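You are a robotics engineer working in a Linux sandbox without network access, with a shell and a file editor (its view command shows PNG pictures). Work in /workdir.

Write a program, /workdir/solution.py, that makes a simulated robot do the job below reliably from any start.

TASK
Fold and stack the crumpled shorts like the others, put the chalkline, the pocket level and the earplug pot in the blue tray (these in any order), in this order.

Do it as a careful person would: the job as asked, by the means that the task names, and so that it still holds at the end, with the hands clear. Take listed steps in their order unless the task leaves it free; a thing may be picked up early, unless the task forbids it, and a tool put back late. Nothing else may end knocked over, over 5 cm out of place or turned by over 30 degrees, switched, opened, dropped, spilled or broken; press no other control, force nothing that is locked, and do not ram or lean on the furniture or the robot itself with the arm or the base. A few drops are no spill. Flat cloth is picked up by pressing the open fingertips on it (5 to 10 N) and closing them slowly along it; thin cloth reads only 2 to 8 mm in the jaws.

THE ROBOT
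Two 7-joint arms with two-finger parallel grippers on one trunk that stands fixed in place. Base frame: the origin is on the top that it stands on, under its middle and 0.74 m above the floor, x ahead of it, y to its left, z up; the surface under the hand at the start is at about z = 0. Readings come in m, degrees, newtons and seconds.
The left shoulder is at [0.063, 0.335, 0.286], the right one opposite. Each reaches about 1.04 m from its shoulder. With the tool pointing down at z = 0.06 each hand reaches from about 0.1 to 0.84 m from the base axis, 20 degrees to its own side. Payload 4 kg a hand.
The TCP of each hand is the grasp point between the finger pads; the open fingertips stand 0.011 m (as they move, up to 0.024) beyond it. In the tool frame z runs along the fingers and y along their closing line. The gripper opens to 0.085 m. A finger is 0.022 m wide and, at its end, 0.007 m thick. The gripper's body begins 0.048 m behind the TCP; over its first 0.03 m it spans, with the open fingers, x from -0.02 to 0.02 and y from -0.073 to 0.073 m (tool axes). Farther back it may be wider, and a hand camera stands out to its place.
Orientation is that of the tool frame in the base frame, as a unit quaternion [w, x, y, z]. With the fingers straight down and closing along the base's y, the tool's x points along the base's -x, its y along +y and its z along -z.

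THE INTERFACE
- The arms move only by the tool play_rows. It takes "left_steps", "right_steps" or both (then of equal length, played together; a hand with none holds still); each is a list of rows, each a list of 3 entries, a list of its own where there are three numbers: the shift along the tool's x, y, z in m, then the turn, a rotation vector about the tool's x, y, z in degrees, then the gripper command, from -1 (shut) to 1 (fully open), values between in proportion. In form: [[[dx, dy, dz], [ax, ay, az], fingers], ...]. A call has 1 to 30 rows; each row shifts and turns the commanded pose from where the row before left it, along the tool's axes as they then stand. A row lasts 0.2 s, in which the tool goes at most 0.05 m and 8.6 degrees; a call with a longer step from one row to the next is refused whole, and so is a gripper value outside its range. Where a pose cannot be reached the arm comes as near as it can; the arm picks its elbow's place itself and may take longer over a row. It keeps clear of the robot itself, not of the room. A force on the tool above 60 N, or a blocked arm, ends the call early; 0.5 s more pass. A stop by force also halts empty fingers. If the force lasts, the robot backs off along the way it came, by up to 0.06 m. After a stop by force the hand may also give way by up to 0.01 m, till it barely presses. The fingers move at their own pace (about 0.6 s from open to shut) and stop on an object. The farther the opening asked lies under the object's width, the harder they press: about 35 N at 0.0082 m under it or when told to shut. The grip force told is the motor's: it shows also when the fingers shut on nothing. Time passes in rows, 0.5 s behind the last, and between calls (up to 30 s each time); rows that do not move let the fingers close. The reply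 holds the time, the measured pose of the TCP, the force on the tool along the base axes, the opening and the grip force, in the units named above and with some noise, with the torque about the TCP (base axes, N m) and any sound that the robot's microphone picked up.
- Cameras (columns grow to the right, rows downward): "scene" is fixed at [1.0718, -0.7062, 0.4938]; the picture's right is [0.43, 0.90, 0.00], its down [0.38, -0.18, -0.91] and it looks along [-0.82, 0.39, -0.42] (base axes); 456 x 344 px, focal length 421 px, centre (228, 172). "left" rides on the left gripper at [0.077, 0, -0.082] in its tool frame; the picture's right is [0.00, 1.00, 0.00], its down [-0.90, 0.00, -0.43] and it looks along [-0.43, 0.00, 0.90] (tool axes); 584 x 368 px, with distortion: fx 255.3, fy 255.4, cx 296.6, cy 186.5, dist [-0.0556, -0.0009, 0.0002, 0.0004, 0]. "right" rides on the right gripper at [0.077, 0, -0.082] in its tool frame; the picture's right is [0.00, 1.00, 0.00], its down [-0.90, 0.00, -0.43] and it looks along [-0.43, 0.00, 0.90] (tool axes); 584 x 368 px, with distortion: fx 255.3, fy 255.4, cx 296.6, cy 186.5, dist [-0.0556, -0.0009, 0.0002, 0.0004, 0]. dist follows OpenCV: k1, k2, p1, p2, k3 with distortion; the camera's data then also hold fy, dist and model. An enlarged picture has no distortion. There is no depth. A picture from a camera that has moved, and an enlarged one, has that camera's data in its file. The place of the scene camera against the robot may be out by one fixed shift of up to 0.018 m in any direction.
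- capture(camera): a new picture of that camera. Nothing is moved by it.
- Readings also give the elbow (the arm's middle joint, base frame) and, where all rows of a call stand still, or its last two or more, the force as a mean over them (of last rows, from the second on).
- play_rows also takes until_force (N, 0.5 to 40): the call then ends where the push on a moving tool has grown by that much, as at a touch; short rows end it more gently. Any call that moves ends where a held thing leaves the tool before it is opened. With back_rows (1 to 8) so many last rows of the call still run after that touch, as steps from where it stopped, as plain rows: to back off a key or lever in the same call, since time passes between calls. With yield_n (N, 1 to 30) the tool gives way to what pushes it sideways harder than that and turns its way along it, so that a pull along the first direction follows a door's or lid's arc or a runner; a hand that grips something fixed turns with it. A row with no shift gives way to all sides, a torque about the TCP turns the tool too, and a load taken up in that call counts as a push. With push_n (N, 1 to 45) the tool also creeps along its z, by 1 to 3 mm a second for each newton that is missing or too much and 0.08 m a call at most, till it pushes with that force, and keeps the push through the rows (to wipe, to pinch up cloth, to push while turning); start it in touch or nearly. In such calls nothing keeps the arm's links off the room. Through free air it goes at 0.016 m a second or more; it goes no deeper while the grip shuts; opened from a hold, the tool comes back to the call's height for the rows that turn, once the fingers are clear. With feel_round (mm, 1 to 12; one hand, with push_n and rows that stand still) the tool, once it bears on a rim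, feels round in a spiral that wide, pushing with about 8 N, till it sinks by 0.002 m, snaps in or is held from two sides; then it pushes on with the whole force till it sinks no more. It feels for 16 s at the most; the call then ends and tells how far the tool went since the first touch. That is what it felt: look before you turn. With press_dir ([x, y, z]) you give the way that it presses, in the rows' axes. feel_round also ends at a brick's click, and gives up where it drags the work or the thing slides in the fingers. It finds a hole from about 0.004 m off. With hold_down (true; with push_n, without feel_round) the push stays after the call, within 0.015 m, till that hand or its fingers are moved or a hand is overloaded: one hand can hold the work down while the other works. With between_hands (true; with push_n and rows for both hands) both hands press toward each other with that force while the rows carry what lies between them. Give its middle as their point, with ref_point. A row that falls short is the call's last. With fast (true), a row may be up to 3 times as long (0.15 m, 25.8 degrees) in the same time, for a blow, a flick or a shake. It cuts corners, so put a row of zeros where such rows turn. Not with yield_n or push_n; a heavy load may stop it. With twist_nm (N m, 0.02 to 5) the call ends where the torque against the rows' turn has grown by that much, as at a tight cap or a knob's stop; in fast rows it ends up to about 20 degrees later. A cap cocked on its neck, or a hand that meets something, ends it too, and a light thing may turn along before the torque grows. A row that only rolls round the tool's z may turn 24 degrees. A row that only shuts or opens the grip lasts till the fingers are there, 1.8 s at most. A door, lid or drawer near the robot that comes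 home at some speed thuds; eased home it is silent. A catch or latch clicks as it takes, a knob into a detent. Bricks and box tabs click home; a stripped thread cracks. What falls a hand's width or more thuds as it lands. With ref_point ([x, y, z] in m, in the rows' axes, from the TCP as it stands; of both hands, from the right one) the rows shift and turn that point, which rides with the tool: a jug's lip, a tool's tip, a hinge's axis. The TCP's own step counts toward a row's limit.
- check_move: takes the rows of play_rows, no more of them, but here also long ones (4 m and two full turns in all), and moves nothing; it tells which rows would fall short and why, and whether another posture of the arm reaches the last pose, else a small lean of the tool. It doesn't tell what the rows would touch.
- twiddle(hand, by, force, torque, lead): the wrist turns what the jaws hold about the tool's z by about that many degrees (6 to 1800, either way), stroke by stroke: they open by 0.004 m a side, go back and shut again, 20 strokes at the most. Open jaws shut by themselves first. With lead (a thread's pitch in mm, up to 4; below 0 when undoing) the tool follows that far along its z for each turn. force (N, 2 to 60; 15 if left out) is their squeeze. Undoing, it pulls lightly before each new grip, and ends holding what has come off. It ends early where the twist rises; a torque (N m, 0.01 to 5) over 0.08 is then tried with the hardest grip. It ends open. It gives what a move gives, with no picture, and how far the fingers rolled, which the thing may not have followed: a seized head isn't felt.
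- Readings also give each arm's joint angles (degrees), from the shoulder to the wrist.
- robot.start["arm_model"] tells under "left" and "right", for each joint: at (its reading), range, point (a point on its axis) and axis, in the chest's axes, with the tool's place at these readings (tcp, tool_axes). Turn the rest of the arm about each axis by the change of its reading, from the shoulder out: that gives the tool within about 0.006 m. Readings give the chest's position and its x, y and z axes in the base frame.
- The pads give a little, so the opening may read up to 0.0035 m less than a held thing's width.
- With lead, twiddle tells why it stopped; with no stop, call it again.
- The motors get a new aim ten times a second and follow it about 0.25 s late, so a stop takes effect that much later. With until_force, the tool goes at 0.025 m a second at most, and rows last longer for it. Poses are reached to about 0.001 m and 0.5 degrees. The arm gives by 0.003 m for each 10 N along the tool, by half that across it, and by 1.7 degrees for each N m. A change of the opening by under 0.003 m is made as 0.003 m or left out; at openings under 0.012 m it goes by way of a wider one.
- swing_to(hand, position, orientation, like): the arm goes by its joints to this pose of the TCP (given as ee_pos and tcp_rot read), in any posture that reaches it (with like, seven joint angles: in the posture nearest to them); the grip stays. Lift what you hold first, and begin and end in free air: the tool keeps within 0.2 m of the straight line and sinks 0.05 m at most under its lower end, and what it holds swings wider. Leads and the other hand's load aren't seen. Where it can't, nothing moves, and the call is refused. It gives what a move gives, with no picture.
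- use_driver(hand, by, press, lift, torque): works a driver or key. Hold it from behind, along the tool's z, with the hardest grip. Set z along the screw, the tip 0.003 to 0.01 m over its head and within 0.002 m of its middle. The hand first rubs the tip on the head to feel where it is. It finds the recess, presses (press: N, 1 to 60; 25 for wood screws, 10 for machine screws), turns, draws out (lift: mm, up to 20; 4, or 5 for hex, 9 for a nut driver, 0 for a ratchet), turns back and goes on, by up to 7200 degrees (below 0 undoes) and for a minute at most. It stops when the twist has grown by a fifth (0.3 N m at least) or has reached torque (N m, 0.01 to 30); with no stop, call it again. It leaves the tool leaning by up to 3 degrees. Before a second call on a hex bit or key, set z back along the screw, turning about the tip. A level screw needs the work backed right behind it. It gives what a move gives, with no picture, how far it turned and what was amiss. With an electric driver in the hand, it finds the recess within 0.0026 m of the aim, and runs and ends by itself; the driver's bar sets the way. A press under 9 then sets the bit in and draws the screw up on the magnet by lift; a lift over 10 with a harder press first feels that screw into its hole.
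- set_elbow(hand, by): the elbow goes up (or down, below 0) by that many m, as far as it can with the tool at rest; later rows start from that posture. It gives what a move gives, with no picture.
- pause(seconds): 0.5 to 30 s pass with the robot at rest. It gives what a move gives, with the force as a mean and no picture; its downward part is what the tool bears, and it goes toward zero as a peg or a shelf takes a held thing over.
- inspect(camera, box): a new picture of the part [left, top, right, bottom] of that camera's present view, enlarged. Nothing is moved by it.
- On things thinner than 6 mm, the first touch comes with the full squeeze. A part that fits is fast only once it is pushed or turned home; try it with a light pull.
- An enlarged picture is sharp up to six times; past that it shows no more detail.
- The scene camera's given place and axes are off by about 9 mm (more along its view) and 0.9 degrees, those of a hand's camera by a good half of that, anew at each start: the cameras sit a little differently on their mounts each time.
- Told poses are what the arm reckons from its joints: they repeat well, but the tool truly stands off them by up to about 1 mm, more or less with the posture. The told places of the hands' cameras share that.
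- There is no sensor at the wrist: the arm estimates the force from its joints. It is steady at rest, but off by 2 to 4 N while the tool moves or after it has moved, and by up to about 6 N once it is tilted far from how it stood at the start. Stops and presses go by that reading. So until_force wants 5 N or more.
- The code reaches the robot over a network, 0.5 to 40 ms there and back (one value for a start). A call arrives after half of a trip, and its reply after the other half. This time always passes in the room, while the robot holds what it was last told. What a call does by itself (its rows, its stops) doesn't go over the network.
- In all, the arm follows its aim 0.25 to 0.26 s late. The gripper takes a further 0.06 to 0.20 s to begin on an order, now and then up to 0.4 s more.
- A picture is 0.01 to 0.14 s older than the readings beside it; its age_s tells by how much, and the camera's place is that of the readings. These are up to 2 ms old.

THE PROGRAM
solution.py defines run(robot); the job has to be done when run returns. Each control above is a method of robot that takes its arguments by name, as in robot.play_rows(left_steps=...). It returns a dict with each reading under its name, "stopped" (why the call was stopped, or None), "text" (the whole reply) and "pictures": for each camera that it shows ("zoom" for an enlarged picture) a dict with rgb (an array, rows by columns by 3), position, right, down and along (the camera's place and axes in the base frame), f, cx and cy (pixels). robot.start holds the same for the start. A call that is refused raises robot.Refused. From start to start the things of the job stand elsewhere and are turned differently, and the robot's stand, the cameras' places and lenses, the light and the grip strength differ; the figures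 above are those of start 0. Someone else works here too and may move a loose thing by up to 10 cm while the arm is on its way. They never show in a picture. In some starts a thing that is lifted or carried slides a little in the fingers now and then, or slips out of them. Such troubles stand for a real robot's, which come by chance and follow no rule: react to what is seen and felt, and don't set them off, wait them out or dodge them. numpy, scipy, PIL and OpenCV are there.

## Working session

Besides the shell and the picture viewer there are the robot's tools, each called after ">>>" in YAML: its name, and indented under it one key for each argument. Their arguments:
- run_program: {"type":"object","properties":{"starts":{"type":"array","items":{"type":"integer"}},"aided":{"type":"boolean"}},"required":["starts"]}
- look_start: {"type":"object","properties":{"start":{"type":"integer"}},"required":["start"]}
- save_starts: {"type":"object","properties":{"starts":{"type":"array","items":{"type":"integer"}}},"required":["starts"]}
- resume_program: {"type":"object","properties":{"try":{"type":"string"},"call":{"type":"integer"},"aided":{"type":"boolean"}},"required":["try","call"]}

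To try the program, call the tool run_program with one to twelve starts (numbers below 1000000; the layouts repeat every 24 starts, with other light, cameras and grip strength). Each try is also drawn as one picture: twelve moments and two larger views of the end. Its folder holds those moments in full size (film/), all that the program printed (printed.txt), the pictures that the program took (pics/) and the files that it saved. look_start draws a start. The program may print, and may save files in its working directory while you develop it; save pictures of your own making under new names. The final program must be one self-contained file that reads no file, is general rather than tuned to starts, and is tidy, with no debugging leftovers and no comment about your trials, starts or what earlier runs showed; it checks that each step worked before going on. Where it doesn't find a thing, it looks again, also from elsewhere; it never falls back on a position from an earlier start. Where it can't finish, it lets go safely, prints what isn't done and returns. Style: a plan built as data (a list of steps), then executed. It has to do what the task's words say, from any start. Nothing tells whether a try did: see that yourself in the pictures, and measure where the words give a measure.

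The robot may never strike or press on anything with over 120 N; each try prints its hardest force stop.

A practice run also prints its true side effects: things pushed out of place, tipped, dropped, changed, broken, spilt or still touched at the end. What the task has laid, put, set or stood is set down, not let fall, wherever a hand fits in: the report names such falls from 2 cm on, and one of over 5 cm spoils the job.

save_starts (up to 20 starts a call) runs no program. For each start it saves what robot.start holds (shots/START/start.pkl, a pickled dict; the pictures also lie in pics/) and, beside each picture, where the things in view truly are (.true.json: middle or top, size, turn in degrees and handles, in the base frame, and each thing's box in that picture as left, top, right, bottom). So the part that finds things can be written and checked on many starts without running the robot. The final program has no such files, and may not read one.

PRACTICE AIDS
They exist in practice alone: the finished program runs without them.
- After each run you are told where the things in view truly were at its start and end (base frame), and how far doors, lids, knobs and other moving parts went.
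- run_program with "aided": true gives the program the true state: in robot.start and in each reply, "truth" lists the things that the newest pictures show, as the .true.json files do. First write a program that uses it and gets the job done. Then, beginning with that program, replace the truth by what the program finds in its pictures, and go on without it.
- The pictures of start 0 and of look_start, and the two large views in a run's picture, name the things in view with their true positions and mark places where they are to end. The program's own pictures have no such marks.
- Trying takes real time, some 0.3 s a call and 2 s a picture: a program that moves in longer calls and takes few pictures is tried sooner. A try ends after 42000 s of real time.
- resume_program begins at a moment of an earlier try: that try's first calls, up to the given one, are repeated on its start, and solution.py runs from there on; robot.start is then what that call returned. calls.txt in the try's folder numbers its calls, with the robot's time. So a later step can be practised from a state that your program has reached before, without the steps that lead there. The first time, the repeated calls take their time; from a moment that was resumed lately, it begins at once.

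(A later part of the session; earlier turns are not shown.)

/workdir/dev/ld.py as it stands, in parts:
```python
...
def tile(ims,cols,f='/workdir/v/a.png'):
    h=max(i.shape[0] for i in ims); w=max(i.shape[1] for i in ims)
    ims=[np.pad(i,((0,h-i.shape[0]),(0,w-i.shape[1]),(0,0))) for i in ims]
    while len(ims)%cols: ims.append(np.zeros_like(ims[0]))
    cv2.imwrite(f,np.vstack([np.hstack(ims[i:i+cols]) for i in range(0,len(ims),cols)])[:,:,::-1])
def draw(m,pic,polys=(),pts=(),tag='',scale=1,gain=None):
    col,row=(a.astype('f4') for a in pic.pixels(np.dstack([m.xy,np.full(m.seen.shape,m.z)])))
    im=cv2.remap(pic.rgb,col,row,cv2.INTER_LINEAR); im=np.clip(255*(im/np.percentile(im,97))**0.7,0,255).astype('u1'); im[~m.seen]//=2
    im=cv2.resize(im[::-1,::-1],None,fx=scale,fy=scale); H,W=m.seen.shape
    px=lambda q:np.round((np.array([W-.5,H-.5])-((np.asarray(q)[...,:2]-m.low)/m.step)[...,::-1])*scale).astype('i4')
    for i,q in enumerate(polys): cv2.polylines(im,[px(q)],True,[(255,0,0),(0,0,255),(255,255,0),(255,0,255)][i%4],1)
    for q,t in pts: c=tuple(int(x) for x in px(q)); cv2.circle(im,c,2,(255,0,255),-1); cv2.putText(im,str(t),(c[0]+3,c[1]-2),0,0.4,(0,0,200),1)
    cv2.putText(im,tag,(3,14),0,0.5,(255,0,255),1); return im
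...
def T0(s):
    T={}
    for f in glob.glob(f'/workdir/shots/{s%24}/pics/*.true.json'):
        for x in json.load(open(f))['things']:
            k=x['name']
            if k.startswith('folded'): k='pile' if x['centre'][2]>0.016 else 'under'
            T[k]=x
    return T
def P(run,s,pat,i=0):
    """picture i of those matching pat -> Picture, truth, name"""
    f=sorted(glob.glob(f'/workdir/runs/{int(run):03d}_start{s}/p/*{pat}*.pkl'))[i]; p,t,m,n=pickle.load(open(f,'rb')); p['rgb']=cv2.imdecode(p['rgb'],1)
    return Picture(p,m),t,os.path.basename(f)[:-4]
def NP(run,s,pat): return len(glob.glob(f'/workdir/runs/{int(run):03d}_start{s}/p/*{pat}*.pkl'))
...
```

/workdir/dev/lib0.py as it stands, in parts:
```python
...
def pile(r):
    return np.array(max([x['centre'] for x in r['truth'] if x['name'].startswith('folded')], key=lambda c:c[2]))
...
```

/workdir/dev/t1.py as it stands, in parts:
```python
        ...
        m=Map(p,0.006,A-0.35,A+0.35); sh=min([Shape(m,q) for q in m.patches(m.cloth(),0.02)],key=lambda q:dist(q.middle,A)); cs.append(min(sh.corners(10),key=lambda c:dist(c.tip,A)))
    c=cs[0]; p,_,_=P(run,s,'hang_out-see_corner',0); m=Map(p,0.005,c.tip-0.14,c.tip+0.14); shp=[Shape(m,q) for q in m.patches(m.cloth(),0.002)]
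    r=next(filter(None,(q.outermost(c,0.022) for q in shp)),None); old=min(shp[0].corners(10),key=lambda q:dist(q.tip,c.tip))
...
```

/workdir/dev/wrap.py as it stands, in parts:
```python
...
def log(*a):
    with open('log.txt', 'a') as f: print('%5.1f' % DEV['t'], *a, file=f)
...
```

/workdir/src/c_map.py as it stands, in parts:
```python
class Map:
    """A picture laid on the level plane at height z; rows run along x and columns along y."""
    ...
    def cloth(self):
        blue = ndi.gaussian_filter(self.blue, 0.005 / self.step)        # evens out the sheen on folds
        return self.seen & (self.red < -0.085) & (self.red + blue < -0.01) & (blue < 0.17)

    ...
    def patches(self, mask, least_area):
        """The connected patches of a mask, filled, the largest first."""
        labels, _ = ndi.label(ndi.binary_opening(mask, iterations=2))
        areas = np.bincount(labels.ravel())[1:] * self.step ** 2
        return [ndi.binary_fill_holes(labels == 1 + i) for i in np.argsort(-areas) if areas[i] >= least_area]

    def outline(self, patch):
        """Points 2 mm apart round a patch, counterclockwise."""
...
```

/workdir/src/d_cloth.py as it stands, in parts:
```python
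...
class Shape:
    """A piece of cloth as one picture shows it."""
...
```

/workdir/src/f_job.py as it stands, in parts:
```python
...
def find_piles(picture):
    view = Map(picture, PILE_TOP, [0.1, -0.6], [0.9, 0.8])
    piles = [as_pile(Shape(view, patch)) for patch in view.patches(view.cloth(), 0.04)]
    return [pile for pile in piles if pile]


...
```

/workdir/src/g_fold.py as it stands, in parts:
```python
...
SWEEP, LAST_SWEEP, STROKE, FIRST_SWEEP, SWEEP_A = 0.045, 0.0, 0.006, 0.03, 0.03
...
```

>>> run_program:
  starts: [4,8,22,9,21,0,7,12,5,19,10,1]
  aided: true

```text
start 4: the program ran to its end; ended at 189 s after 75 calls; force stops 0; side effects: none; picture: runs/015_start4/film.png
truly, at the start (base frame, m): green work shorts middle [0.566, -0.799, 0.033], its own corners (two of the hem, then the upper outer ends) [[0.618, -0.787, 0.001], [0.568, -0.68, 0.001], [0.463, -0.708, 0.003], [0.495, -0.857, 0.003]], the middle of its top edge [0.521, -0.733, 0.001], 18% lying open; chalkline middle [0.232, -0.094, 0.023], turned 8.0 degrees; blue tray top [0.272, 0.042, 0.013], turned 2.0 degrees; pocket level middle [0.254, -0.212, 0.019], turned -82.0 degrees; earplug pot middle [0.318, -0.1, 0.029], turned 151.0 degrees; folded green shorts middle [0.544, -0.006, 0.024], turned 91.0 degrees; folded green shorts middle [0.563, 0.008, 0.008], turned 89.0 degrees; pocket job board middle [0.274, -0.043, 0.005], turned 2.0 degrees; blue tray middle [0.272, 0.042, 0.029], turned 2.0 degrees
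truly, at the end (base frame, m): green work shorts middle [0.413, -0.379, 0.009], its own corners (two of the hem, then the upper outer ends) [[0.716, -0.26, 0.004], [0.399, -0.657, 0.016], [0.205, -0.263, 0.044], [0.241, -0.279, 0.004]], the middle of its top edge [0.231, -0.359, 0.008], 60% lying open; chalkline middle [0.232, -0.094, 0.023], turned 8.0 degrees; blue tray top [0.272, 0.042, 0.013], turned 2.0 degrees; pocket level middle [0.254, -0.212, 0.019], turned -82.0 degrees; earplug pot middle [0.318, -0.1, 0.029], turned 151.0 degrees
Stopped: the legs do not lie side by side. Not done: lay hem on hem; fold the shorts across, onto the pile; see that they lie like the others; put the chalkline in the blue tray; put the pocket level in the blue tray; put the earplug pot in the blue tray; take the hands clear.

start 8: the program ran to its end; ended at 453 s after 185 calls; force stops 0; side effects: none; picture: runs/015_start8/film.png
truly, at the start (base frame, m): green work shorts middle [0.561, -0.752, 0.033], its own corners (two of the hem, then the upper outer ends) [[0.61, -0.773, 0.001], [0.633, -0.657, 0.001], [0.531, -0.618, 0.003], [0.469, -0.757, 0.003]], the middle of its top edge [0.563, -0.672, 0.001], 18% lying open; chalkline middle [0.184, -0.01, 0.023], turned -29.0 degrees; blue tray top [0.224, 0.144, 0.013], turned 10.0 degrees; pocket level middle [0.289, -0.098, 0.019], turned 137.0 degrees; earplug pot middle [0.32, -0.011, 0.029], turned 10.0 degrees; folded green shorts middle [0.54, 0.101, 0.024], turned 90.0 degrees; folded green shorts middle [0.559, 0.115, 0.008], turned 88.0 degrees; pocket job board middle [0.239, 0.061, 0.005], turned 10.0 degrees
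truly, at the end (base frame, m): green work shorts middle [0.559, 0.077, 0.042], its own corners (two of the hem, then the upper outer ends) [[0.506, 0.259, 0.033], [0.497, 0.231, 0.034], [0.427, 0.123, 0.062], [0.414, 0.129, 0.053]], the middle of its top edge [0.421, -0.044, 0.045], 30% lying open; chalkline middle [0.271, 0.132, 0.027], turned -79.0 degrees; blue tray top [0.224, 0.144, 0.013], turned 10.0 degrees; pocket level middle [0.184, 0.168, 0.023], turned -171.0 degrees; earplug pot middle [0.196, 0.11, 0.033], turned 21.0 degrees

start 22: the program ran to its end; ended at 173 s after 70 calls; force stops 0; side effects: none; picture: runs/015_start22/film.png
truly, at the start (base frame, m): green work shorts middle [0.504, -0.807, 0.033], its own corners (two of the hem, then the upper outer ends) [[0.556, -0.818, 0.001], [0.555, -0.699, 0.001], [0.447, -0.682, 0.003], [0.415, -0.831, 0.003]], the middle of its top edge [0.49, -0.729, 0.001], 18% lying open; chalkline middle [0.105, -0.056, 0.021], turned -158.0 degrees; blue tray top [0.23, 0.095, 0.013], turned 0.0 degrees; pocket level middle [0.136, -0.133, 0.019], turned -174.0 degrees; earplug pot middle [0.298, -0.075, 0.029], turned 0.0 degrees; folded green shorts middle [0.494, 0.044, 0.024], turned 91.0 degrees; folded green shorts middle [0.513, 0.058, 0.008], turned 89.0 degrees; pocket job board middle [0.23, 0.01, 0.005], turned 0.0 degrees; blue tray middle [0.23, 0.095, 0.029], turned 0.0 degrees
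truly, at the end (base frame, m): green work shorts middle [0.428, -0.446, 0.004], its own corners (two of the hem, then the upper outer ends) [[0.678, -0.193, 0.016], [0.654, -0.721, 0.015], [0.191, -0.619, 0.019], [0.207, -0.276, 0.007]], the middle of its top edge [0.212, -0.448, 0.006], 92% lying open; chalkline middle [0.105, -0.056, 0.021], turned -158.0 degrees; blue tray top [0.23, 0.095, 0.013], turned 0.0 degrees; pocket level middle [0.136, -0.133, 0.019], turned -174.0 degrees; earplug pot middle [0.298, -0.075, 0.029], turned 0.0 degrees; pocket job board middle [0.23, 0.01, 0.005], turned 0.0 degrees; blue tray middle [0.23, 0.095, 0.029], turned 0.0 degrees; folded green shorts middle [0.494, 0.044, 0.024], turned 91.0 degrees; folded green shorts middle [0.513, 0.058, 0.008], turned 89.0 degrees
Stopped: the waistband has been let go. Not done: lay waist corner on waist corner; lay hem on hem; fold the shorts across, onto the pile; see that they lie like the others; put the chalkline in the blue tray; put the pocket level in the blue tray; put the earplug pot in the blue tray; take the hands clear.

start 9: the program ran to its end; ended at 458 s after 187 calls; force stops 0; side effects: none; picture: runs/015_start9/film.png
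truly, at the start (base frame, m): green work shorts middle [0.496, -0.781, 0.033], its own corners (two of the hem, then the upper outer ends) [[0.547, -0.795, 0.001], [0.555, -0.677, 0.001], [0.45, -0.651, 0.003], [0.405, -0.796, 0.003]], the middle of its top edge [0.489, -0.701, 0.001], 18% lying open; chalkline middle [0.199, -0.014, 0.023], turned 14.0 degrees; pocket level middle [0.196, -0.097, 0.019], turned 18.0 degrees; earplug pot middle [0.315, -0.033, 0.029], turned 8.0 degrees; folded green shorts middle [0.544, 0.093, 0.024], turned 91.0 degrees; folded green shorts middle [0.563, 0.108, 0.008], turned 89.0 degrees; pocket job board middle [0.236, 0.042, 0.005], turned 8.0 degrees; blue tray middle [0.225, 0.126, 0.029], turned 8.0 degrees
truly, at the end (base frame, m): green work shorts middle [0.569, 0.072, 0.042], its own corners (two of the hem, then the upper outer ends) [[0.491, 0.233, 0.052], [0.507, 0.233, 0.033], [0.438, 0.128, 0.055], [0.419, 0.11, 0.045]], the middle of its top edge [0.434, -0.043, 0.057], 30% lying open; chalkline middle [0.271, 0.111, 0.027], turned 98.0 degrees; blue tray top [0.225, 0.126, 0.013], turned 8.0 degrees; pocket level middle [0.187, 0.153, 0.023], turned 8.0 degrees; earplug pot middle [0.196, 0.095, 0.033], turned 16.0 degrees

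start 21: the program ran to its end; ended at 177 s after 75 calls; force stops 0; side effects: none; picture: runs/015_start21/film.png
truly, at the start (base frame, m): green work shorts middle [0.397, -0.747, 0.033], its own corners (two of the hem, then the upper outer ends) [[0.449, -0.749, 0.001], [0.429, -0.632, 0.001], [0.32, -0.632, 0.003], [0.312, -0.784, 0.003]], the middle of its top edge [0.37, -0.671, 0.001], 18% lying open; chalkline middle [0.136, 0.01, 0.023], turned 6.0 degrees; blue tray top [0.18, 0.145, 0.013], turned 0.0 degrees; pocket level middle [0.211, -0.118, 0.018], turned -74.0 degrees; earplug pot middle [0.216, -0.015, 0.029], turned 172.0 degrees; folded green shorts middle [0.444, 0.093, 0.024], turned 91.0 degrees; folded green shorts middle [0.463, 0.108, 0.008], turned 89.0 degrees
truly, at the end (base frame, m): green work shorts middle [0.379, -0.387, 0.004], its own corners (two of the hem, then the upper outer ends) [[0.625, -0.13, 0.008], [0.609, -0.658, 0.015], [0.146, -0.566, 0.018], [0.163, -0.226, 0.012]], the middle of its top edge [0.161, -0.394, 0.006], 93% lying open; chalkline middle [0.136, 0.01, 0.023], turned 6.0 degrees; blue tray top [0.18, 0.145, 0.013], turned 0.0 degrees; pocket level middle [0.211, -0.118, 0.018], turned -74.0 degrees; earplug pot middle [0.216, -0.015, 0.029], turned 172.0 degrees; pocket job board middle [0.18, 0.06, 0.005], turned 0.0 degrees; blue tray middle [0.18, 0.145, 0.029], turned 0.0 degrees; folded green shorts middle [0.444, 0.093, 0.024], turned 91.0 degrees; folded green shorts middle [0.463, 0.108, 0.008], turned 89.0 degrees; cabinet leg leaflet middle [-0.041, -0.125, -0.217], turned -90.0 degrees
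Stopped: the waistband has been let go. Not done: lay waist corner on waist corner; lay hem on hem; fold the shorts across, onto the pile; see that they lie like the others; put the chalkline in the blue tray; put the pocket level in the blue tray; put the earplug pot in the blue tray; take the hands clear.

start 0: the program ran to its end; ended at 534 s after 217 calls; force stops 0; side effects: none; picture: runs/015_start0/film.png
truly, at the start (base frame, m): green work shorts middle [0.526, -0.709, 0.033], its own corners (two of the hem, then the upper outer ends) [[0.578, -0.705, 0.001], [0.543, -0.591, 0.001], [0.435, -0.606, 0.003], [0.447, -0.757, 0.003]], the middle of its top edge [0.49, -0.638, 0.001], 18% lying open; chalkline middle [0.224, -0.023, 0.023], turned -97.0 degrees; blue tray top [0.23, 0.195, 0.013], turned 0.0 degrees; pocket level middle [0.129, -0.033, 0.019], turned 173.0 degrees; earplug pot middle [0.106, 0.038, 0.025], turned 72.0 degrees; folded green shorts middle [0.494, 0.143, 0.024], turned 91.0 degrees; folded green shorts middle [0.513, 0.158, 0.008], turned 89.0 degrees; pocket job board middle [0.23, 0.11, 0.005], turned 0.0 degrees
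truly, at the end (base frame, m): green work shorts middle [0.507, 0.123, 0.042], its own corners (two of the hem, then the upper outer ends) [[0.438, 0.288, 0.041], [0.456, 0.275, 0.033], [0.372, 0.173, 0.059], [0.369, 0.16, 0.037]], the middle of its top edge [0.367, 0.005, 0.049], 30% lying open; chalkline middle [0.27, 0.174, 0.027], turned -90.0 degrees; blue tray top [0.23, 0.195, 0.013], turned 0.0 degrees; pocket level middle [0.177, 0.182, 0.023], turned -90.0 degrees; earplug pot middle [0.106, 0.038, 0.025], turned 72.0 degrees; pocket job board middle [0.23, 0.11, 0.005], turned 0.0 degrees; blue tray middle [0.23, 0.195, 0.029], turned 0.0 degrees
Stopped: the earplug pot has been moved. Not done: put the earplug pot in the blue tray; take the hands clear.

start 7: the program ran to its end; ended at 419 s after 186 calls; force stops 0; side effects: none; picture: runs/015_start7/film.png
truly, at the start (base frame, m): green work shorts middle [0.499, -0.502, 0.033], its own corners (two of the hem, then the upper outer ends) [[0.549, -0.519, 0.001], [0.563, -0.402, 0.001], [0.458, -0.371, 0.003], [0.407, -0.514, 0.003]], the middle of its top edge [0.495, -0.423, 0.001], 18% lying open; chalkline middle [0.193, 0.239, 0.023], turned -97.0 degrees; blue tray top [0.26, 0.388, 0.013], turned -3.0 degrees; pocket level middle [0.219, 0.136, 0.019], turned -141.0 degrees; earplug pot middle [0.32, 0.215, 0.029], turned -3.0 degrees; folded green shorts middle [0.548, 0.335, 0.024], turned 91.0 degrees; folded green shorts middle [0.567, 0.35, 0.008], turned 88.0 degrees; pocket job board middle [0.256, 0.303, 0.005], turned -3.0 degrees; blue tray middle [0.26, 0.388, 0.029], turned -3.0 degrees
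truly, at the end (base frame, m): green work shorts middle [0.575, 0.308, 0.042], its own corners (two of the hem, then the upper outer ends) [[0.499, 0.478, 0.044], [0.498, 0.453, 0.034], [0.442, 0.361, 0.058], [0.427, 0.346, 0.047]], the middle of its top edge [0.441, 0.189, 0.053], 30% lying open; chalkline middle [0.219, 0.384, 0.027], turned -93.0 degrees; blue tray top [0.26, 0.382, 0.013], turned -3.0 degrees; pocket level middle [0.31, 0.362, 0.023], turned -92.0 degrees; earplug pot middle [0.26, 0.35, 0.033], turned -5.0 degrees; blue tray middle [0.26, 0.382, 0.029], turned -3.0 degrees; folded green shorts middle [0.548, 0.335, 0.024], turned 91.0 degrees; folded green shorts middle [0.567, 0.35, 0.008], turned 88.0 degrees; pocket job board middle [0.256, 0.303, 0.005], turned -3.0 degrees

start 12: the program ran to its end; ended at 499 s after 207 calls; force stops 0; side effects: none; picture: runs/015_start12/film.png
truly, at the start (base frame, m): green work shorts middle [0.519, -0.532, 0.033], its own corners (two of the hem, then the upper outer ends) [[0.569, -0.547, 0.001], [0.577, -0.429, 0.001], [0.471, -0.403, 0.003], [0.428, -0.548, 0.003]], the middle of its top edge [0.511, -0.453, 0.001], 18% lying open; chalkline middle [0.163, 0.228, 0.023], turned -96.0 degrees; blue tray top [0.245, 0.376, 0.013], turned 1.0 degrees; pocket level middle [0.237, 0.145, 0.019], turned 103.0 degrees; earplug pot middle [0.317, 0.207, 0.029], turned 1.0 degrees; folded green shorts middle [0.531, 0.21, 0.024], turned 91.0 degrees; folded green shorts middle [0.55, 0.225, 0.008], turned 89.0 degrees; pocket job board middle [0.247, 0.291, 0.005], turned 1.0 degrees; blue tray middle [0.245, 0.376, 0.029], turned 1.0 degrees
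truly, at the end (base frame, m): green work shorts middle [0.545, 0.188, 0.043], its own corners (two of the hem, then the upper outer ends) [[0.453, 0.338, 0.046], [0.485, 0.328, 0.033], [0.42, 0.247, 0.062], [0.407, 0.233, 0.046]], the middle of its top edge [0.413, 0.078, 0.053], 28% lying open; chalkline middle [0.287, 0.351, 0.027], turned -90.0 degrees; blue tray top [0.245, 0.376, 0.013], turned 1.0 degrees; pocket level middle [0.192, 0.357, 0.023], turned 94.0 degrees; earplug pot middle [0.238, 0.414, 0.033], turned 2.0 degrees; blue tray middle [0.245, 0.376, 0.029], turned 1.0 degrees; pocket job board middle [0.247, 0.291, 0.005], turned 1.0 degrees

start 5: the program ran to its end; ended at 415 s after 184 calls; force stops 0; side effects: none; picture: runs/015_start5/film.png
truly, at the start (base frame, m): green work shorts middle [0.576, -0.529, 0.033], its own corners (two of the hem, then the upper outer ends) [[0.629, -0.53, 0.001], [0.606, -0.414, 0.001], [0.497, -0.417, 0.003], [0.492, -0.568, 0.003]], the middle of its top edge [0.548, -0.454, 0.001], 18% lying open; chalkline middle [0.236, 0.243, 0.023], turned -22.0 degrees; blue tray top [0.269, 0.374, 0.013], turned -5.0 degrees; pocket level middle [0.177, 0.138, 0.019], turned -171.0 degrees; earplug pot middle [0.323, 0.199, 0.029], turned -5.0 degrees; pocket job board middle [0.262, 0.289, 0.005], turned -5.0 degrees; folded green shorts middle [0.544, 0.294, 0.024], turned 91.0 degrees
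truly, at the end (base frame, m): green work shorts middle [0.565, 0.273, 0.042], its own corners (two of the hem, then the upper outer ends) [[0.5, 0.448, 0.037], [0.493, 0.423, 0.034], [0.44, 0.326, 0.061], [0.421, 0.323, 0.048]], the middle of its top edge [0.417, 0.159, 0.051], 30% lying open; chalkline middle [0.23, 0.389, 0.027], turned -94.0 degrees; blue tray top [0.269, 0.374, 0.013], turned -5.0 degrees; pocket level middle [0.3, 0.337, 0.023], turned 176.0 degrees; earplug pot middle [0.31, 0.401, 0.033], turned 21.0 degrees; blue tray middle [0.269, 0.374, 0.029], turned -5.0 degrees; folded green shorts middle [0.544, 0.294, 0.024], turned 91.0 degrees; folded green shorts middle [0.563, 0.308, 0.008], turned 89.0 degrees; pocket job board middle [0.262, 0.289, 0.005], turned -5.0 degrees

start 19: the program ran to its end; ended at 442 s after 186 calls; force stops 0; side effects: none; picture: runs/015_start19/film.png
truly, at the start (base frame, m): green work shorts middle [0.508, -0.572, 0.033], its own corners (two of the hem, then the upper outer ends) [[0.558, -0.588, 0.001], [0.57, -0.47, 0.001], [0.465, -0.442, 0.003], [0.417, -0.585, 0.003]], the middle of its top edge [0.503, -0.493, 0.001], 18% lying open; chalkline middle [0.228, 0.105, 0.023], turned 8.0 degrees; blue tray top [0.268, 0.241, 0.013], turned 2.0 degrees; pocket level middle [0.153, 0.019, 0.017], turned 136.0 degrees; earplug pot middle [0.295, 0.016, 0.029], turned 2.0 degrees; folded green shorts middle [0.544, 0.194, 0.024], turned 91.0 degrees; folded green shorts middle [0.563, 0.208, 0.008], turned 89.0 degrees
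truly, at the end (base frame, m): green work shorts middle [0.573, 0.171, 0.042], its own corners (two of the hem, then the upper outer ends) [[0.485, 0.335, 0.034], [0.497, 0.301, 0.035], [0.445, 0.222, 0.062], [0.434, 0.198, 0.044]], the middle of its top edge [0.446, 0.049, 0.053], 29% lying open; chalkline middle [0.31, 0.223, 0.027], turned 92.0 degrees; blue tray top [0.268, 0.241, 0.013], turned 2.0 degrees; pocket level middle [0.232, 0.272, 0.023], turned -178.0 degrees; earplug pot middle [0.233, 0.21, 0.033], turned 3.0 degrees; blue tray middle [0.268, 0.241, 0.029], turned 2.0 degrees

start 10: the program ran to its end; ended at 434 s after 185 calls; force stops 0; side effects: none; picture: runs/015_start10/film.png
truly, at the start (base frame, m): green work shorts middle [0.491, -0.586, 0.033], its own corners (two of the hem, then the upper outer ends) [[0.543, -0.598, 0.001], [0.543, -0.479, 0.001], [0.436, -0.461, 0.003], [0.402, -0.608, 0.003]], the middle of its top edge [0.478, -0.508, 0.001], 18% lying open; chalkline middle [0.219, 0.193, 0.023], turned 9.0 degrees; blue tray top [0.256, 0.33, 0.013], turned 3.0 degrees; pocket level middle [0.214, 0.086, 0.019], turned 64.0 degrees; earplug pot middle [0.333, 0.163, 0.029], turned 3.0 degrees; folded green shorts middle [0.542, 0.288, 0.024], turned 91.0 degrees; folded green shorts middle [0.561, 0.303, 0.008], turned 88.0 degrees; pocket job board middle [0.26, 0.245, 0.005], turned 3.0 degrees; blue tray middle [0.256, 0.33, 0.029], turned 3.0 degrees
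truly, at the end (base frame, m): green work shorts middle [0.56, 0.265, 0.042], its own corners (two of the hem, then the upper outer ends) [[0.477, 0.431, 0.034], [0.491, 0.394, 0.039], [0.442, 0.317, 0.057], [0.418, 0.296, 0.052]], the middle of its top edge [0.429, 0.143, 0.053], 29% lying open; chalkline middle [0.215, 0.307, 0.027], turned 93.0 degrees; blue tray top [0.256, 0.33, 0.013], turned 3.0 degrees; pocket level middle [0.29, 0.3, 0.023], turned 3.0 degrees; earplug pot middle [0.276, 0.358, 0.033], turned 11.0 degrees; blue tray middle [0.256, 0.33, 0.029], turned 3.0 degrees; folded green shorts middle [0.543, 0.288, 0.024], turned 91.0 degrees; folded green shorts middle [0.561, 0.303, 0.008], turned 88.0 degrees

start 1: the program ran to its end; ended at 455 s after 186 calls; force stops 0; side effects: none; picture: runs/015_start1/film.png
truly, at the start (base frame, m): green work shorts middle [0.576, -0.66, 0.033], its own corners (two of the hem, then the upper outer ends) [[0.624, -0.681, 0.001], [0.649, -0.566, 0.001], [0.548, -0.525, 0.003], [0.484, -0.663, 0.003]], the middle of its top edge [0.58, -0.58, 0.001], 18% lying open; chalkline middle [0.164, 0.099, 0.023], turned 167.0 degrees; blue tray top [0.269, 0.237, 0.013], turned 1.0 degrees; pocket level middle [0.277, 0.002, 0.019], turned 71.0 degrees; earplug pot middle [0.201, -0.002, 0.029], turned -107.0 degrees; folded green shorts middle [0.544, 0.194, 0.024], turned 91.0 degrees; folded green shorts middle [0.563, 0.208, 0.008], turned 89.0 degrees
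truly, at the end (base frame, m): green work shorts middle [0.559, 0.167, 0.043], its own corners (two of the hem, then the upper outer ends) [[0.485, 0.342, 0.039], [0.491, 0.314, 0.033], [0.436, 0.228, 0.073], [0.415, 0.194, 0.041]], the middle of its top edge [0.417, 0.053, 0.053], 30% lying open; chalkline middle [0.311, 0.214, 0.027], turned 90.0 degrees; blue tray top [0.269, 0.237, 0.013], turned 1.0 degrees; pocket level middle [0.249, 0.265, 0.023], turned 1.0 degrees; earplug pot middle [0.23, 0.202, 0.033], turned -101.0 degrees; blue tray middle [0.269, 0.237, 0.029], turned 1.0 degrees
```

```bash
cd /workdir
cat > dev/fin.py <<'E'
exec(open('dev/ld.py').read())
run=int(sys.argv[1]); ims=[]
for s in map(int,sys.argv[2:]):
    if not NP(run,s,'check_stack'): continue
    p0,_,_=P(run,s,'survey-see_pile',0); pile=find_piles(p0)[0]; c=pile.outline.mean(0)
    p,t,nm=P(run,s,'check_stack',-1); x=[q for q in t if 'own_corners' in q][0]
    m=Map(p,0.04,c-0.19,c+0.19,0.001)
    ims.append(draw(m,p,[pile.outline],[(q,'GHBA'[k]) for k,q in enumerate(x['own_corners'])],f'{s} top {x["top_z"]}',1.05))
    if len(ims)==1: ims.insert(0,draw(Map(p0,0.026,c-0.19,c+0.19,0.001),p0,[],[],'before',1.05))
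tile(ims,4 if len(ims)!=9 else 5)
E
python3 dev/fin.py 15 8 9 0 7 12 5 19 10 1; for s in 22 21 4; do echo "-- $s"; tail -n 14 runs/015_start$s/log.txt | cut -c1-210; done
```

```text
-- 22
149.5 carried [('l', [0.585, -0.292, 0.512], -90, 0.0027, 26.2), ('r', [0.582, -0.593, 0.516], -90, 0.0027, 25.8)] [[52.4, 37.9, 9.1], [-22.4, 26.6, 12.5]]
149.5 021_scene_spread-carry #57 [[0.626, -0.257, 0.053], [0.623, -0.68, 0.067], [0.577, -0.593, 0.533], [0.583, -0.291, 0.514]] [0.654, -0.463, 0.457] 0.533
151.4 span 0.336
157.4 carried [('l', [0.216, -0.273, 0.013], -135, 0.0027, 26.3), ('r', [0.21, -0.605, 0.014], -45, 0.0027, 25.7)] [[76.2, 57.7, 1.2], [-63.4, 31.1, -2.1]]
157.4 022_scene_spread-carry #60 [[0.679, -0.193, 0.016], [0.654, -0.721, 0.015], [0.213, -0.608, 0.032], [0.214, -0.274, 0.015]] [0.212, -0.445, 0.01] 0.038
157.4 == lay waist corner on waist corner #60
162.5 left hand  row 3 (row 3: the arm would meet the other arm; short by 0.017 m and 0.0 degrees) [76.4, 47.3, -0.4, 67.0, 0.0, 65.7, 58.4]
162.5 !! Trouble the left arm fell short
164.8 left hand  row 1 (row 1: the arm would meet the other arm; short by 0.031 m and 0.0 degrees) [76.4, 47.3, -0.4, 67.0, 0.0, 65.7, 58.4]
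172.5 == lay waist corner on waist corner #70
172.5 !! Unfolded the waistband has been let go
172.5 == lay waist corner on waist corner #70
172.5 !! Unfolded the waistband has been let go
172.5 end, real 1848 s
-- 21
159.9 left hand  row 27 (row 27: the arm would meet the robot's body; short by 0.012 m and 1.0 degrees) [73.9, 51.8, -8.5, 78.2, 8.7, 50.9, 49.5]
159.9 carried [('l', [0.173, -0.227, 0.015], -135, 0.0029, 42.8), ('r', [0.161, -0.553, 0.012], -45, 0.0029, 19.0)] [[73.9, 51.8, -8.5], [-76.9, 31.3, -13.3]]
159.9 022_scene_spread-carry #60 [[0.626, -0.13, 0.008], [0.61, -0.658, 0.015], [0.165, -0.558, 0.028], [0.173, -0.228, 0.02]] [0.162, -0.391, 0.011] 0.045
159.9 == lay waist corner on waist corner #60
162.3 left hand  row 2 (row 2: the arm would meet the other arm; short by 0.012 m and 0.0 degrees) [74.0, 46.6, -8.1, 75.8, 7.0, 58.2, 51.0]
162.3 !! Trouble the left arm fell short
164.3 left hand  row 1 (row 1: the arm would meet the other arm; short by 0.04 m and 0.0 degrees) [74.0, 46.5, -8.2, 75.7, 7.0, 58.3, 51.0]
171.3 == lay waist corner on waist corner #69
171.3 !! Unfolded the waistband has been let go
173.1 left hand  row 1 (row 1: the arm would meet the other arm; short by 0.036 m and 0.0 degrees) [73.9, 46.1, -8.3, 75.6, 7.0, 58.9, 51.0]
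174.0 == lay waist corner on waist corner #72
174.0 !! Unfolded the waistband has been let go
175.8 left hand  row 1 (row 1: the arm would meet the other arm; short by 0.039 m and 0.0 degrees) [73.9, 46.1, -8.3, 75.6, 7.0, 58.9, 51.0]
176.7 end, real 1830 s
-- 4
178.1 carried [('r', [0.266, -0.329, 0.017], 45, 0.0032, 23.7)] [[-15.7, 33.2, -22.0]]
183.8 == lay hem on hem #69
187.0 023_right_join_hems-see_shorts #71 [[0.716, -0.26, 0.004], [0.399, -0.657, 0.016], [0.205, -0.263, 0.044], [0.241, -0.279, 0.004]] [0.231, -0.359, 0.008] 0.054
187.0 hem_corners raised the legs do not lie side by side
187.0 !! Unfolded the legs do not lie side by side
187.0 == lay hem on hem #71
188.2 024_right_join_hems-see_shorts #73 [[0.716, -0.26, 0.004], [0.399, -0.657, 0.016], [0.205, -0.263, 0.044], [0.241, -0.279, 0.004]] [0.231, -0.359, 0.008] 0.054
188.2 hem_corners raised the legs do not lie side by side
188.2 !! Unfolded the legs do not lie side by side
188.2 == lay hem on hem #73
189.1 025_right_join_hems-see_shorts #75 [[0.716, -0.26, 0.004], [0.399, -0.657, 0.016], [0.205, -0.263, 0.044], [0.241, -0.279, 0.004]] [0.231, -0.359, 0.008] 0.054
189.1 hem_corners raised the legs do not lie side by side
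189.1 !! Unfolded the legs do not lie side by side
189.1 end, real 2335 s
```

View /workdir/v/a.png

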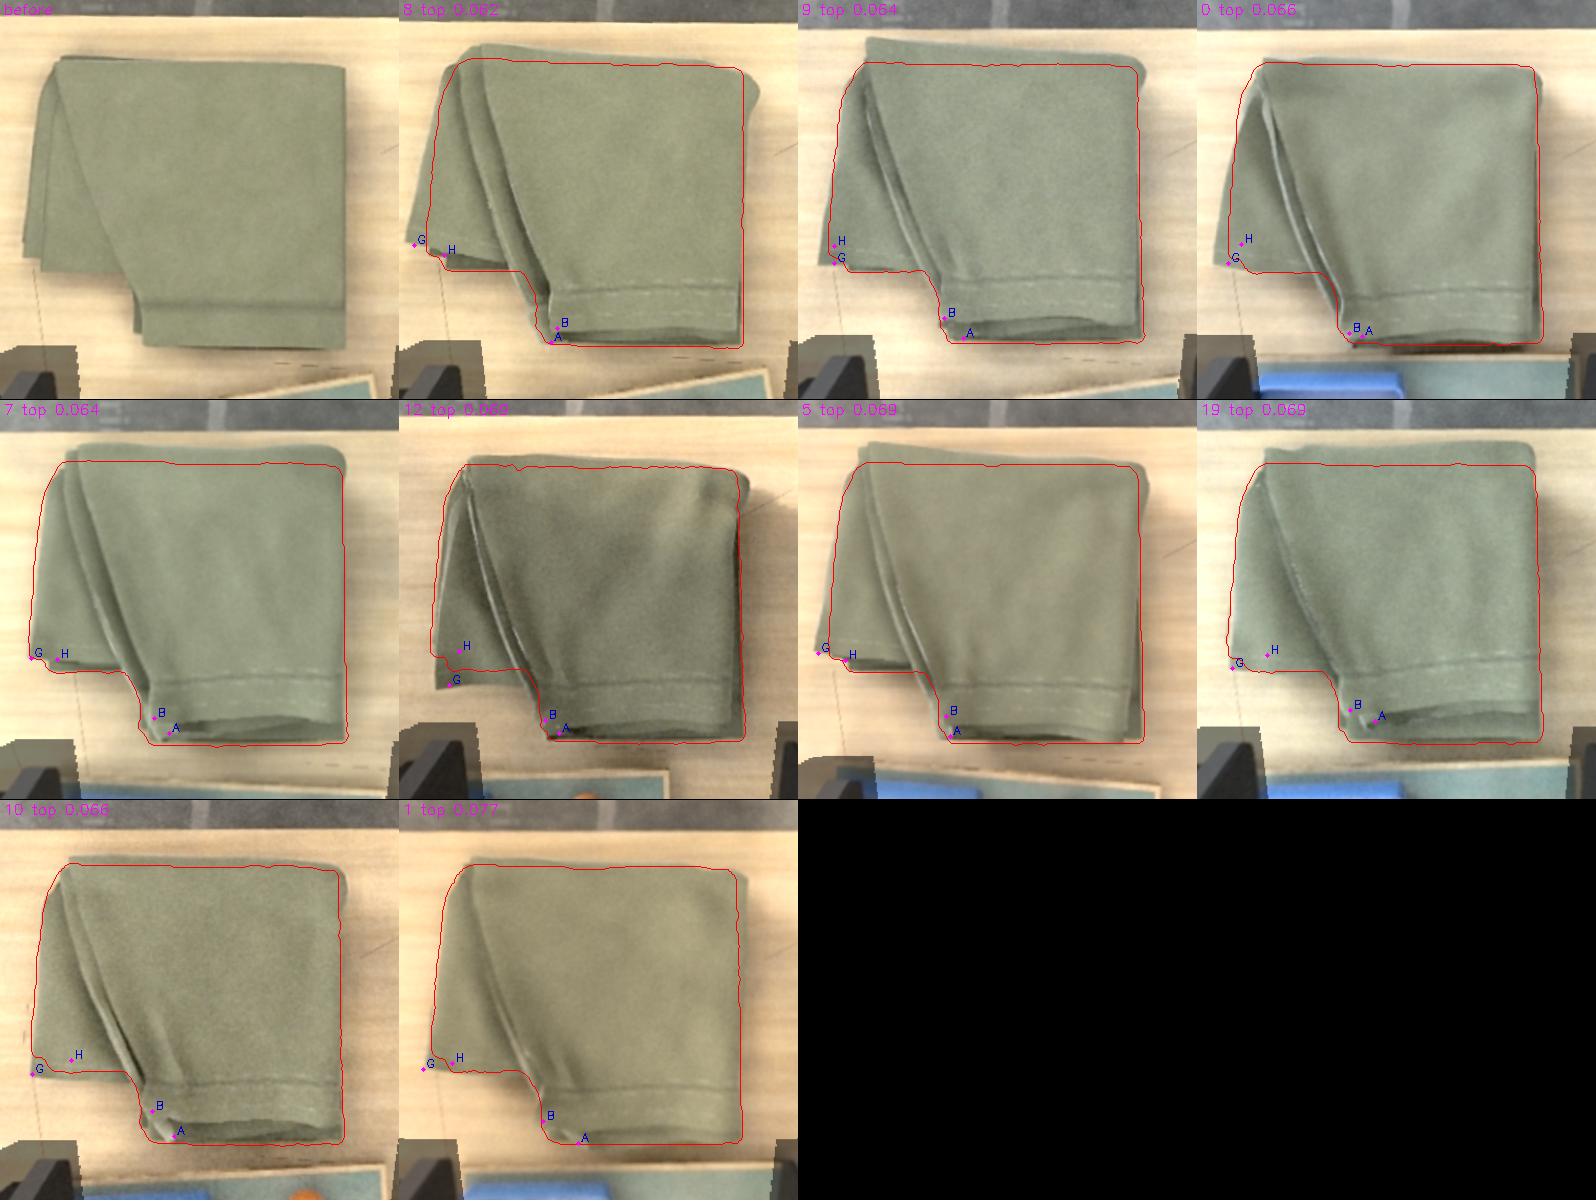

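```bash
cd /workdir && cat > dev/off.py <<'E'
exec(open('dev/ld.py').read())
run=int(sys.argv[1])
def own(t): x=[q for q in t if 'own_corners' in q][0]; return np.array(x['own_corners']),x
mm=lambda v:np.round(np.asarray(v)*1000).astype(int)
for i,s in enumerate(map(int,sys.argv[2:])):
    L=open(f'runs/{run:03d}_start{s}/log.txt').read()
    out=[s,'hangs',L.count("hang_out-see")+NP(run,s,'hang_out-see_corner'),'strokes',L.count('stroked')]
    if NP(run,s,'join_hems-see_shorts'):
        o,x=own(P(run,s,'join_hems-see_shorts',-1)[1]); out+=['B-A',mm(o[2]-o[3]),'G-A',mm(o[0]-o[3])[:2]]
    if NP(run,s,'stack-see_shorts'):
        o,x=own(P(run,s,'stack-see_shorts',-1)[1]); out+=['| B-A',mm(o[2]-o[3]),'H-G',mm(o[1]-o[0]),'A-neck',mm(o[3]-x['neck'])[:2]]
    if NP(run,s,'check_stack'):
        p,t,_=P(run,s,'check_stack',-1); o,x=own(t); T=T0(s); c=np.array(T['pile']['centre'])[:2]
        m=Map(p,0.045,c-0.25,c+0.25,0.001); sh=Shape(m,m.patches(m.cloth(),0.03)[0]); d=sh.outline-c
        out+=['\n     final G',mm(o[0,:2]-c),'H',mm(o[1,:2]-c),'B',mm(o[2,:2]-c),'A',mm(o[3,:2]-c),'neck',mm(x['neck'][:2]-c),'rect',mm(np.array(x['corners'])[:,:2]-c).tolist(),'sil x+ %d y- %d y+ %d'%tuple(mm([d[:,0].max(),d[:,1].min(),d[:,1].max()])),'top',x['top_z']]
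    print(*out)
E
python3 dev/off.py 15 4 8 22 9 21 0 7 12 5 19 10 1; python3 - <<'E'
exec(open('/workdir/dev/ld.py').read())
p,t,_=P(15,8,'check_stack',-1); print([q for q in t if 'own_corners' in q][0])
E
```

```text
4 hangs 1 strokes 0 B-A [-36  16  40] G-A [475  19]
8 hangs 1 strokes 0 B-A [ 6  5 23] G-A [465  75] | B-A [ 6 12 10] H-G [  8 -13   8] A-neck [-12 156] 
     final G [-34 158] H [-43 130] B [-113   22] A [-126   28] neck [-119 -145] rect [[-119, -145], [122, -154], [133, 120], [-34, 162]] sil x+ 155 y- -168 y+ 162 top 0.062
22 hangs 1 strokes 0
9 hangs 1 strokes 0 B-A [ 2  7 21] G-A [463  67] | B-A [ 5 14 10] H-G [ 7  6 15] A-neck [ -7 152] 
     final G [-53 140] H [-37 140] B [-106   35] A [-125   17] neck [-110 -136] rect [[-111, -143], [134, -153], [157, 103], [-53, 144]] sil x+ 158 y- -154 y+ 149 top 0.064
21 hangs 1 strokes 0
0 hangs 1 strokes 0 B-A [ 1 17 21] G-A [460  84] | B-A [ 0 21 12] H-G [-3  8 12] A-neck [  3 145] 
     final G [-56 145] H [-38 132] B [-122   30] A [-125   17] neck [-127 -138] rect [[-125, -141], [120, -151], [123, 118], [-54, 158]] sil x+ 139 y- -151 y+ 155 top 0.066
7 hangs 1 strokes 0 B-A [ 0  9 28] G-A [465  76] | B-A [ 5 23  8] H-G [ 13 -16  15] A-neck [ -7 147] 
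     final G [-49 143] H [-50 118] B [-106   26] A [-121   11] neck [-107 -146] rect [[-49, 143], [-107, -149], [139, -155], [146, 109]] sil x+ 153 y- -155 y+ 142 top 0.064
12 hangs 1 strokes 0 B-A [ 6 21 21] G-A [462  86] | B-A [ 7 26 11] H-G [12 11 13] A-neck [ -6 138] 
     final G [-78 128] H [-46 118] B [-111   37] A [-124   23] neck [-118 -132] rect [[-117, -139], [122, -150], [133, 102], [-79, 131]] sil x+ 137 y- -154 y+ 138 top 0.069
5 hangs 1 strokes 0 B-A [-6 -2 17] G-A [464  69] | B-A [ 8 15  8] H-G [ 10 -17  11] A-neck [  5 148] 
     final G [-44 154] H [-51 129] B [-104   32] A [-123   29] neck [-127 -135] rect [[-127, -135], [125, -157], [149, 113], [-44, 154]] sil x+ 154 y- -157 y+ 153 top 0.069
19 hangs 1 strokes 0 B-A [-4 17 18] G-A [469  62] | B-A [ 7 27  9] H-G [ 13 -15  11] A-neck [ -1 141] 
     final G [-59 141] H [-47 107] B [-99  28] A [-110    4] neck [ -98 -145] rect [[-59, 141], [-97, -153], [145, -148], [147, 109]] sil x+ 154 y- -152 y+ 139 top 0.069
10 hangs 1 strokes 0 B-A [ 6 11 12] G-A [461  80] | B-A [11 20  5] H-G [  9 -24   7] A-neck [ -5 147] 
     final G [-65 143] H [-51 106] B [-100   29] A [-124    8] neck [-113 -145] rect [[-65, 143], [-110, -149], [125, -151], [132, 115]] sil x+ 142 y- -153 y+ 140 top 0.066
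1 hangs 1 strokes 0 B-A [-13  22  22] G-A [460  88] | B-A [-2 32 14] H-G [ 11 -11  18] A-neck [ -2 138] 
     final G [-59 148] H [-53 120] B [-108   34] A [-129    0] neck [-127 -141] rect [[-127, -149], [121, -155], [134, 107], [-59, 148]] sil x+ 140 y- -158 y+ 141 top 0.077
{'name': 'green work shorts', 'centre': [0.559, 0.077, 0.042], 'corners': [[0.421, -0.044, 0.045], [0.662, -0.053, 0.04], [0.673, 0.221, 0.043], [0.506, 0.263, 0.046]], 'top_z': 0.062, 'own_corners': [[0.506, 0.259, 0.033], [0.497, 0.231, 0.034], [0.427, 0.123, 0.062], [0.414, 0.129, 0.053]], 'lies_open': 0.3, 'neck': [0.421, -0.044, 0.045]}
```

```bash
cd /workdir && grep -A14 "spread the" runs/015_start4/log.txt | cut -c1-200; grep -A30 "put the earplug" runs/015_start0/log.txt | cut -c1-200 | head -24; for s in 8 9 0 7 12 5 19 10 1; do echo $s; grep -E "!!|row |STOP|REFUSED|sound|hear" runs/015_start$s/log.txt | cut -c1-170 | head -6; done; cat > dev/t1.py <<'E'
exec(open('dev/ld.py').read())
ims=[]
for s,pat,i in [(4,'join_hems-see_shorts',0),(8,'stack-see_shorts',-1),(9,'stack-see_shorts',-1),(0,'stack-see_shorts',-1),(12,'stack-see_shorts',-1),(10,'stack-see_shorts',-1),(5,'stack-see_shorts',-1),(1,'stack-see_shorts',-1)]:
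    p,t,nm=P(15,s,pat,i)
    x=[q for q in t if 'own_corners' in q][0]; c=np.array(x['centre'][:2])
    w=0.36 if s==4 else 0.2
    m=Map(p,0.008,c-[0.3,w],c+[0.26,w],0.001)
    ims.append(draw(m,p,[],[(q,'GHBA'[k]) for k,q in enumerate(x['own_corners'])],f'{s}',0.55 if s==4 else 1))
tile(ims,4)
E
python3 dev/t1.py
```

```text
129.7 == spread the shorts #47
152.0 took [('l', [0.484, -0.252, 0.003], -24, 0.0028, 23.4), ('r', [0.609, -0.551, 0.004], -108, 0.0046, 7.3)] [(0.04, -114), (0.04, 162)]
155.3 carried [('l', [0.637, -0.344, 0.514], -90, 0.0028, 23.7), ('r', [0.636, -0.647, 0.516], -90, 0.0046, 6.7)] [[51.9, 43.3, 10.6], [-24.4, 30.1, 14.0]]
155.3 021_scene_spread-carry #57 [[0.636, -0.303, 0.058], [0.67, -0.681, 0.077], [0.631, -0.647, 0.529], [0.637, -0.341, 0.516]] [0.687, -0.517, 0.447] 0.537
157.1 span 0.337
163.2 carried [('l', [0.267, -0.327, 0.013], -135, 0.0028, 23.3), ('r', [0.264, -0.66, 0.014], -45, 0.0035, 24.1)] [[73.6, 68.3, 4.1], [-57.9, 35.5, 0.7]]
163.2 022_scene_spread-carry #60 [[0.728, -0.249, 0.004], [0.699, -0.784, 0.016], [0.268, -0.664, 0.027], [0.267, -0.328, 0.015]] [0.264, -0.502, 0.014] 0.04
163.2 == lay waist corner on waist corner #60
178.1 carried [('r', [0.266, -0.329, 0.017], 45, 0.0032, 23.7)] [[-15.7, 33.2, -22.0]]
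183.8 == lay hem on hem #69
187.0 023_right_join_hems-see_shorts #71 [[0.716, -0.26, 0.004], [0.399, -0.657, 0.016], [0.205, -0.263, 0.044], [0.241, -0.279, 0.004]] [0.231, -0.359, 0.008] 0.054
187.0 hem_corners raised the legs do not lie side by side
187.0 !! Unfolded the legs do not lie side by side
187.0 == lay hem on hem #71
188.2 024_right_join_hems-see_shorts #73 [[0.716, -0.26, 0.004], [0.399, -0.657, 0.016], [0.205, -0.263, 0.044], [0.241, -0.279, 0.004]] [0.231, -0.359, 0.008] 0.054
442.5 == put the earplug pot in the blue tray #179
461.1 pick raised the earplug pot has been moved
461.1 !! Trouble the earplug pot has been moved
465.4 == put the earplug pot in the blue tray #191
495.5 pick raised the earplug pot has been moved
495.5 !! Trouble the earplug pot has been moved
499.8 == put the earplug pot in the blue tray #204
530.0 pick raised the earplug pot has been moved
530.0 !! Trouble the earplug pot has been moved
534.2 end, real 4876 s
8
9
0
374.6 STOP play_rows stopped in row 5 (right hand): the held thing left the tool; the commanded pose is now the
374.6 heard thud
374.6 pick raised stopped in row 5 (right hand): the held thing left the tool; the commanded pose is now the measured one
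374.6 !! Trouble stopped in row 5 (right hand): the held thing left the tool; the commanded pose is now the measured one
461.1 !! Trouble the earplug pot has been moved
495.5 !! Trouble the earplug pot has been moved
7
12
384.2 STOP play_rows stopped in row 5 (right hand): the held thing left the tool; the commanded pose is now the
384.2 pick raised stopped in row 5 (right hand): the held thing left the tool; the commanded pose is now the measured one
384.2 !! Trouble stopped in row 5 (right hand): the held thing left the tool; the commanded pose is now the measured one
5
19
10
1
```

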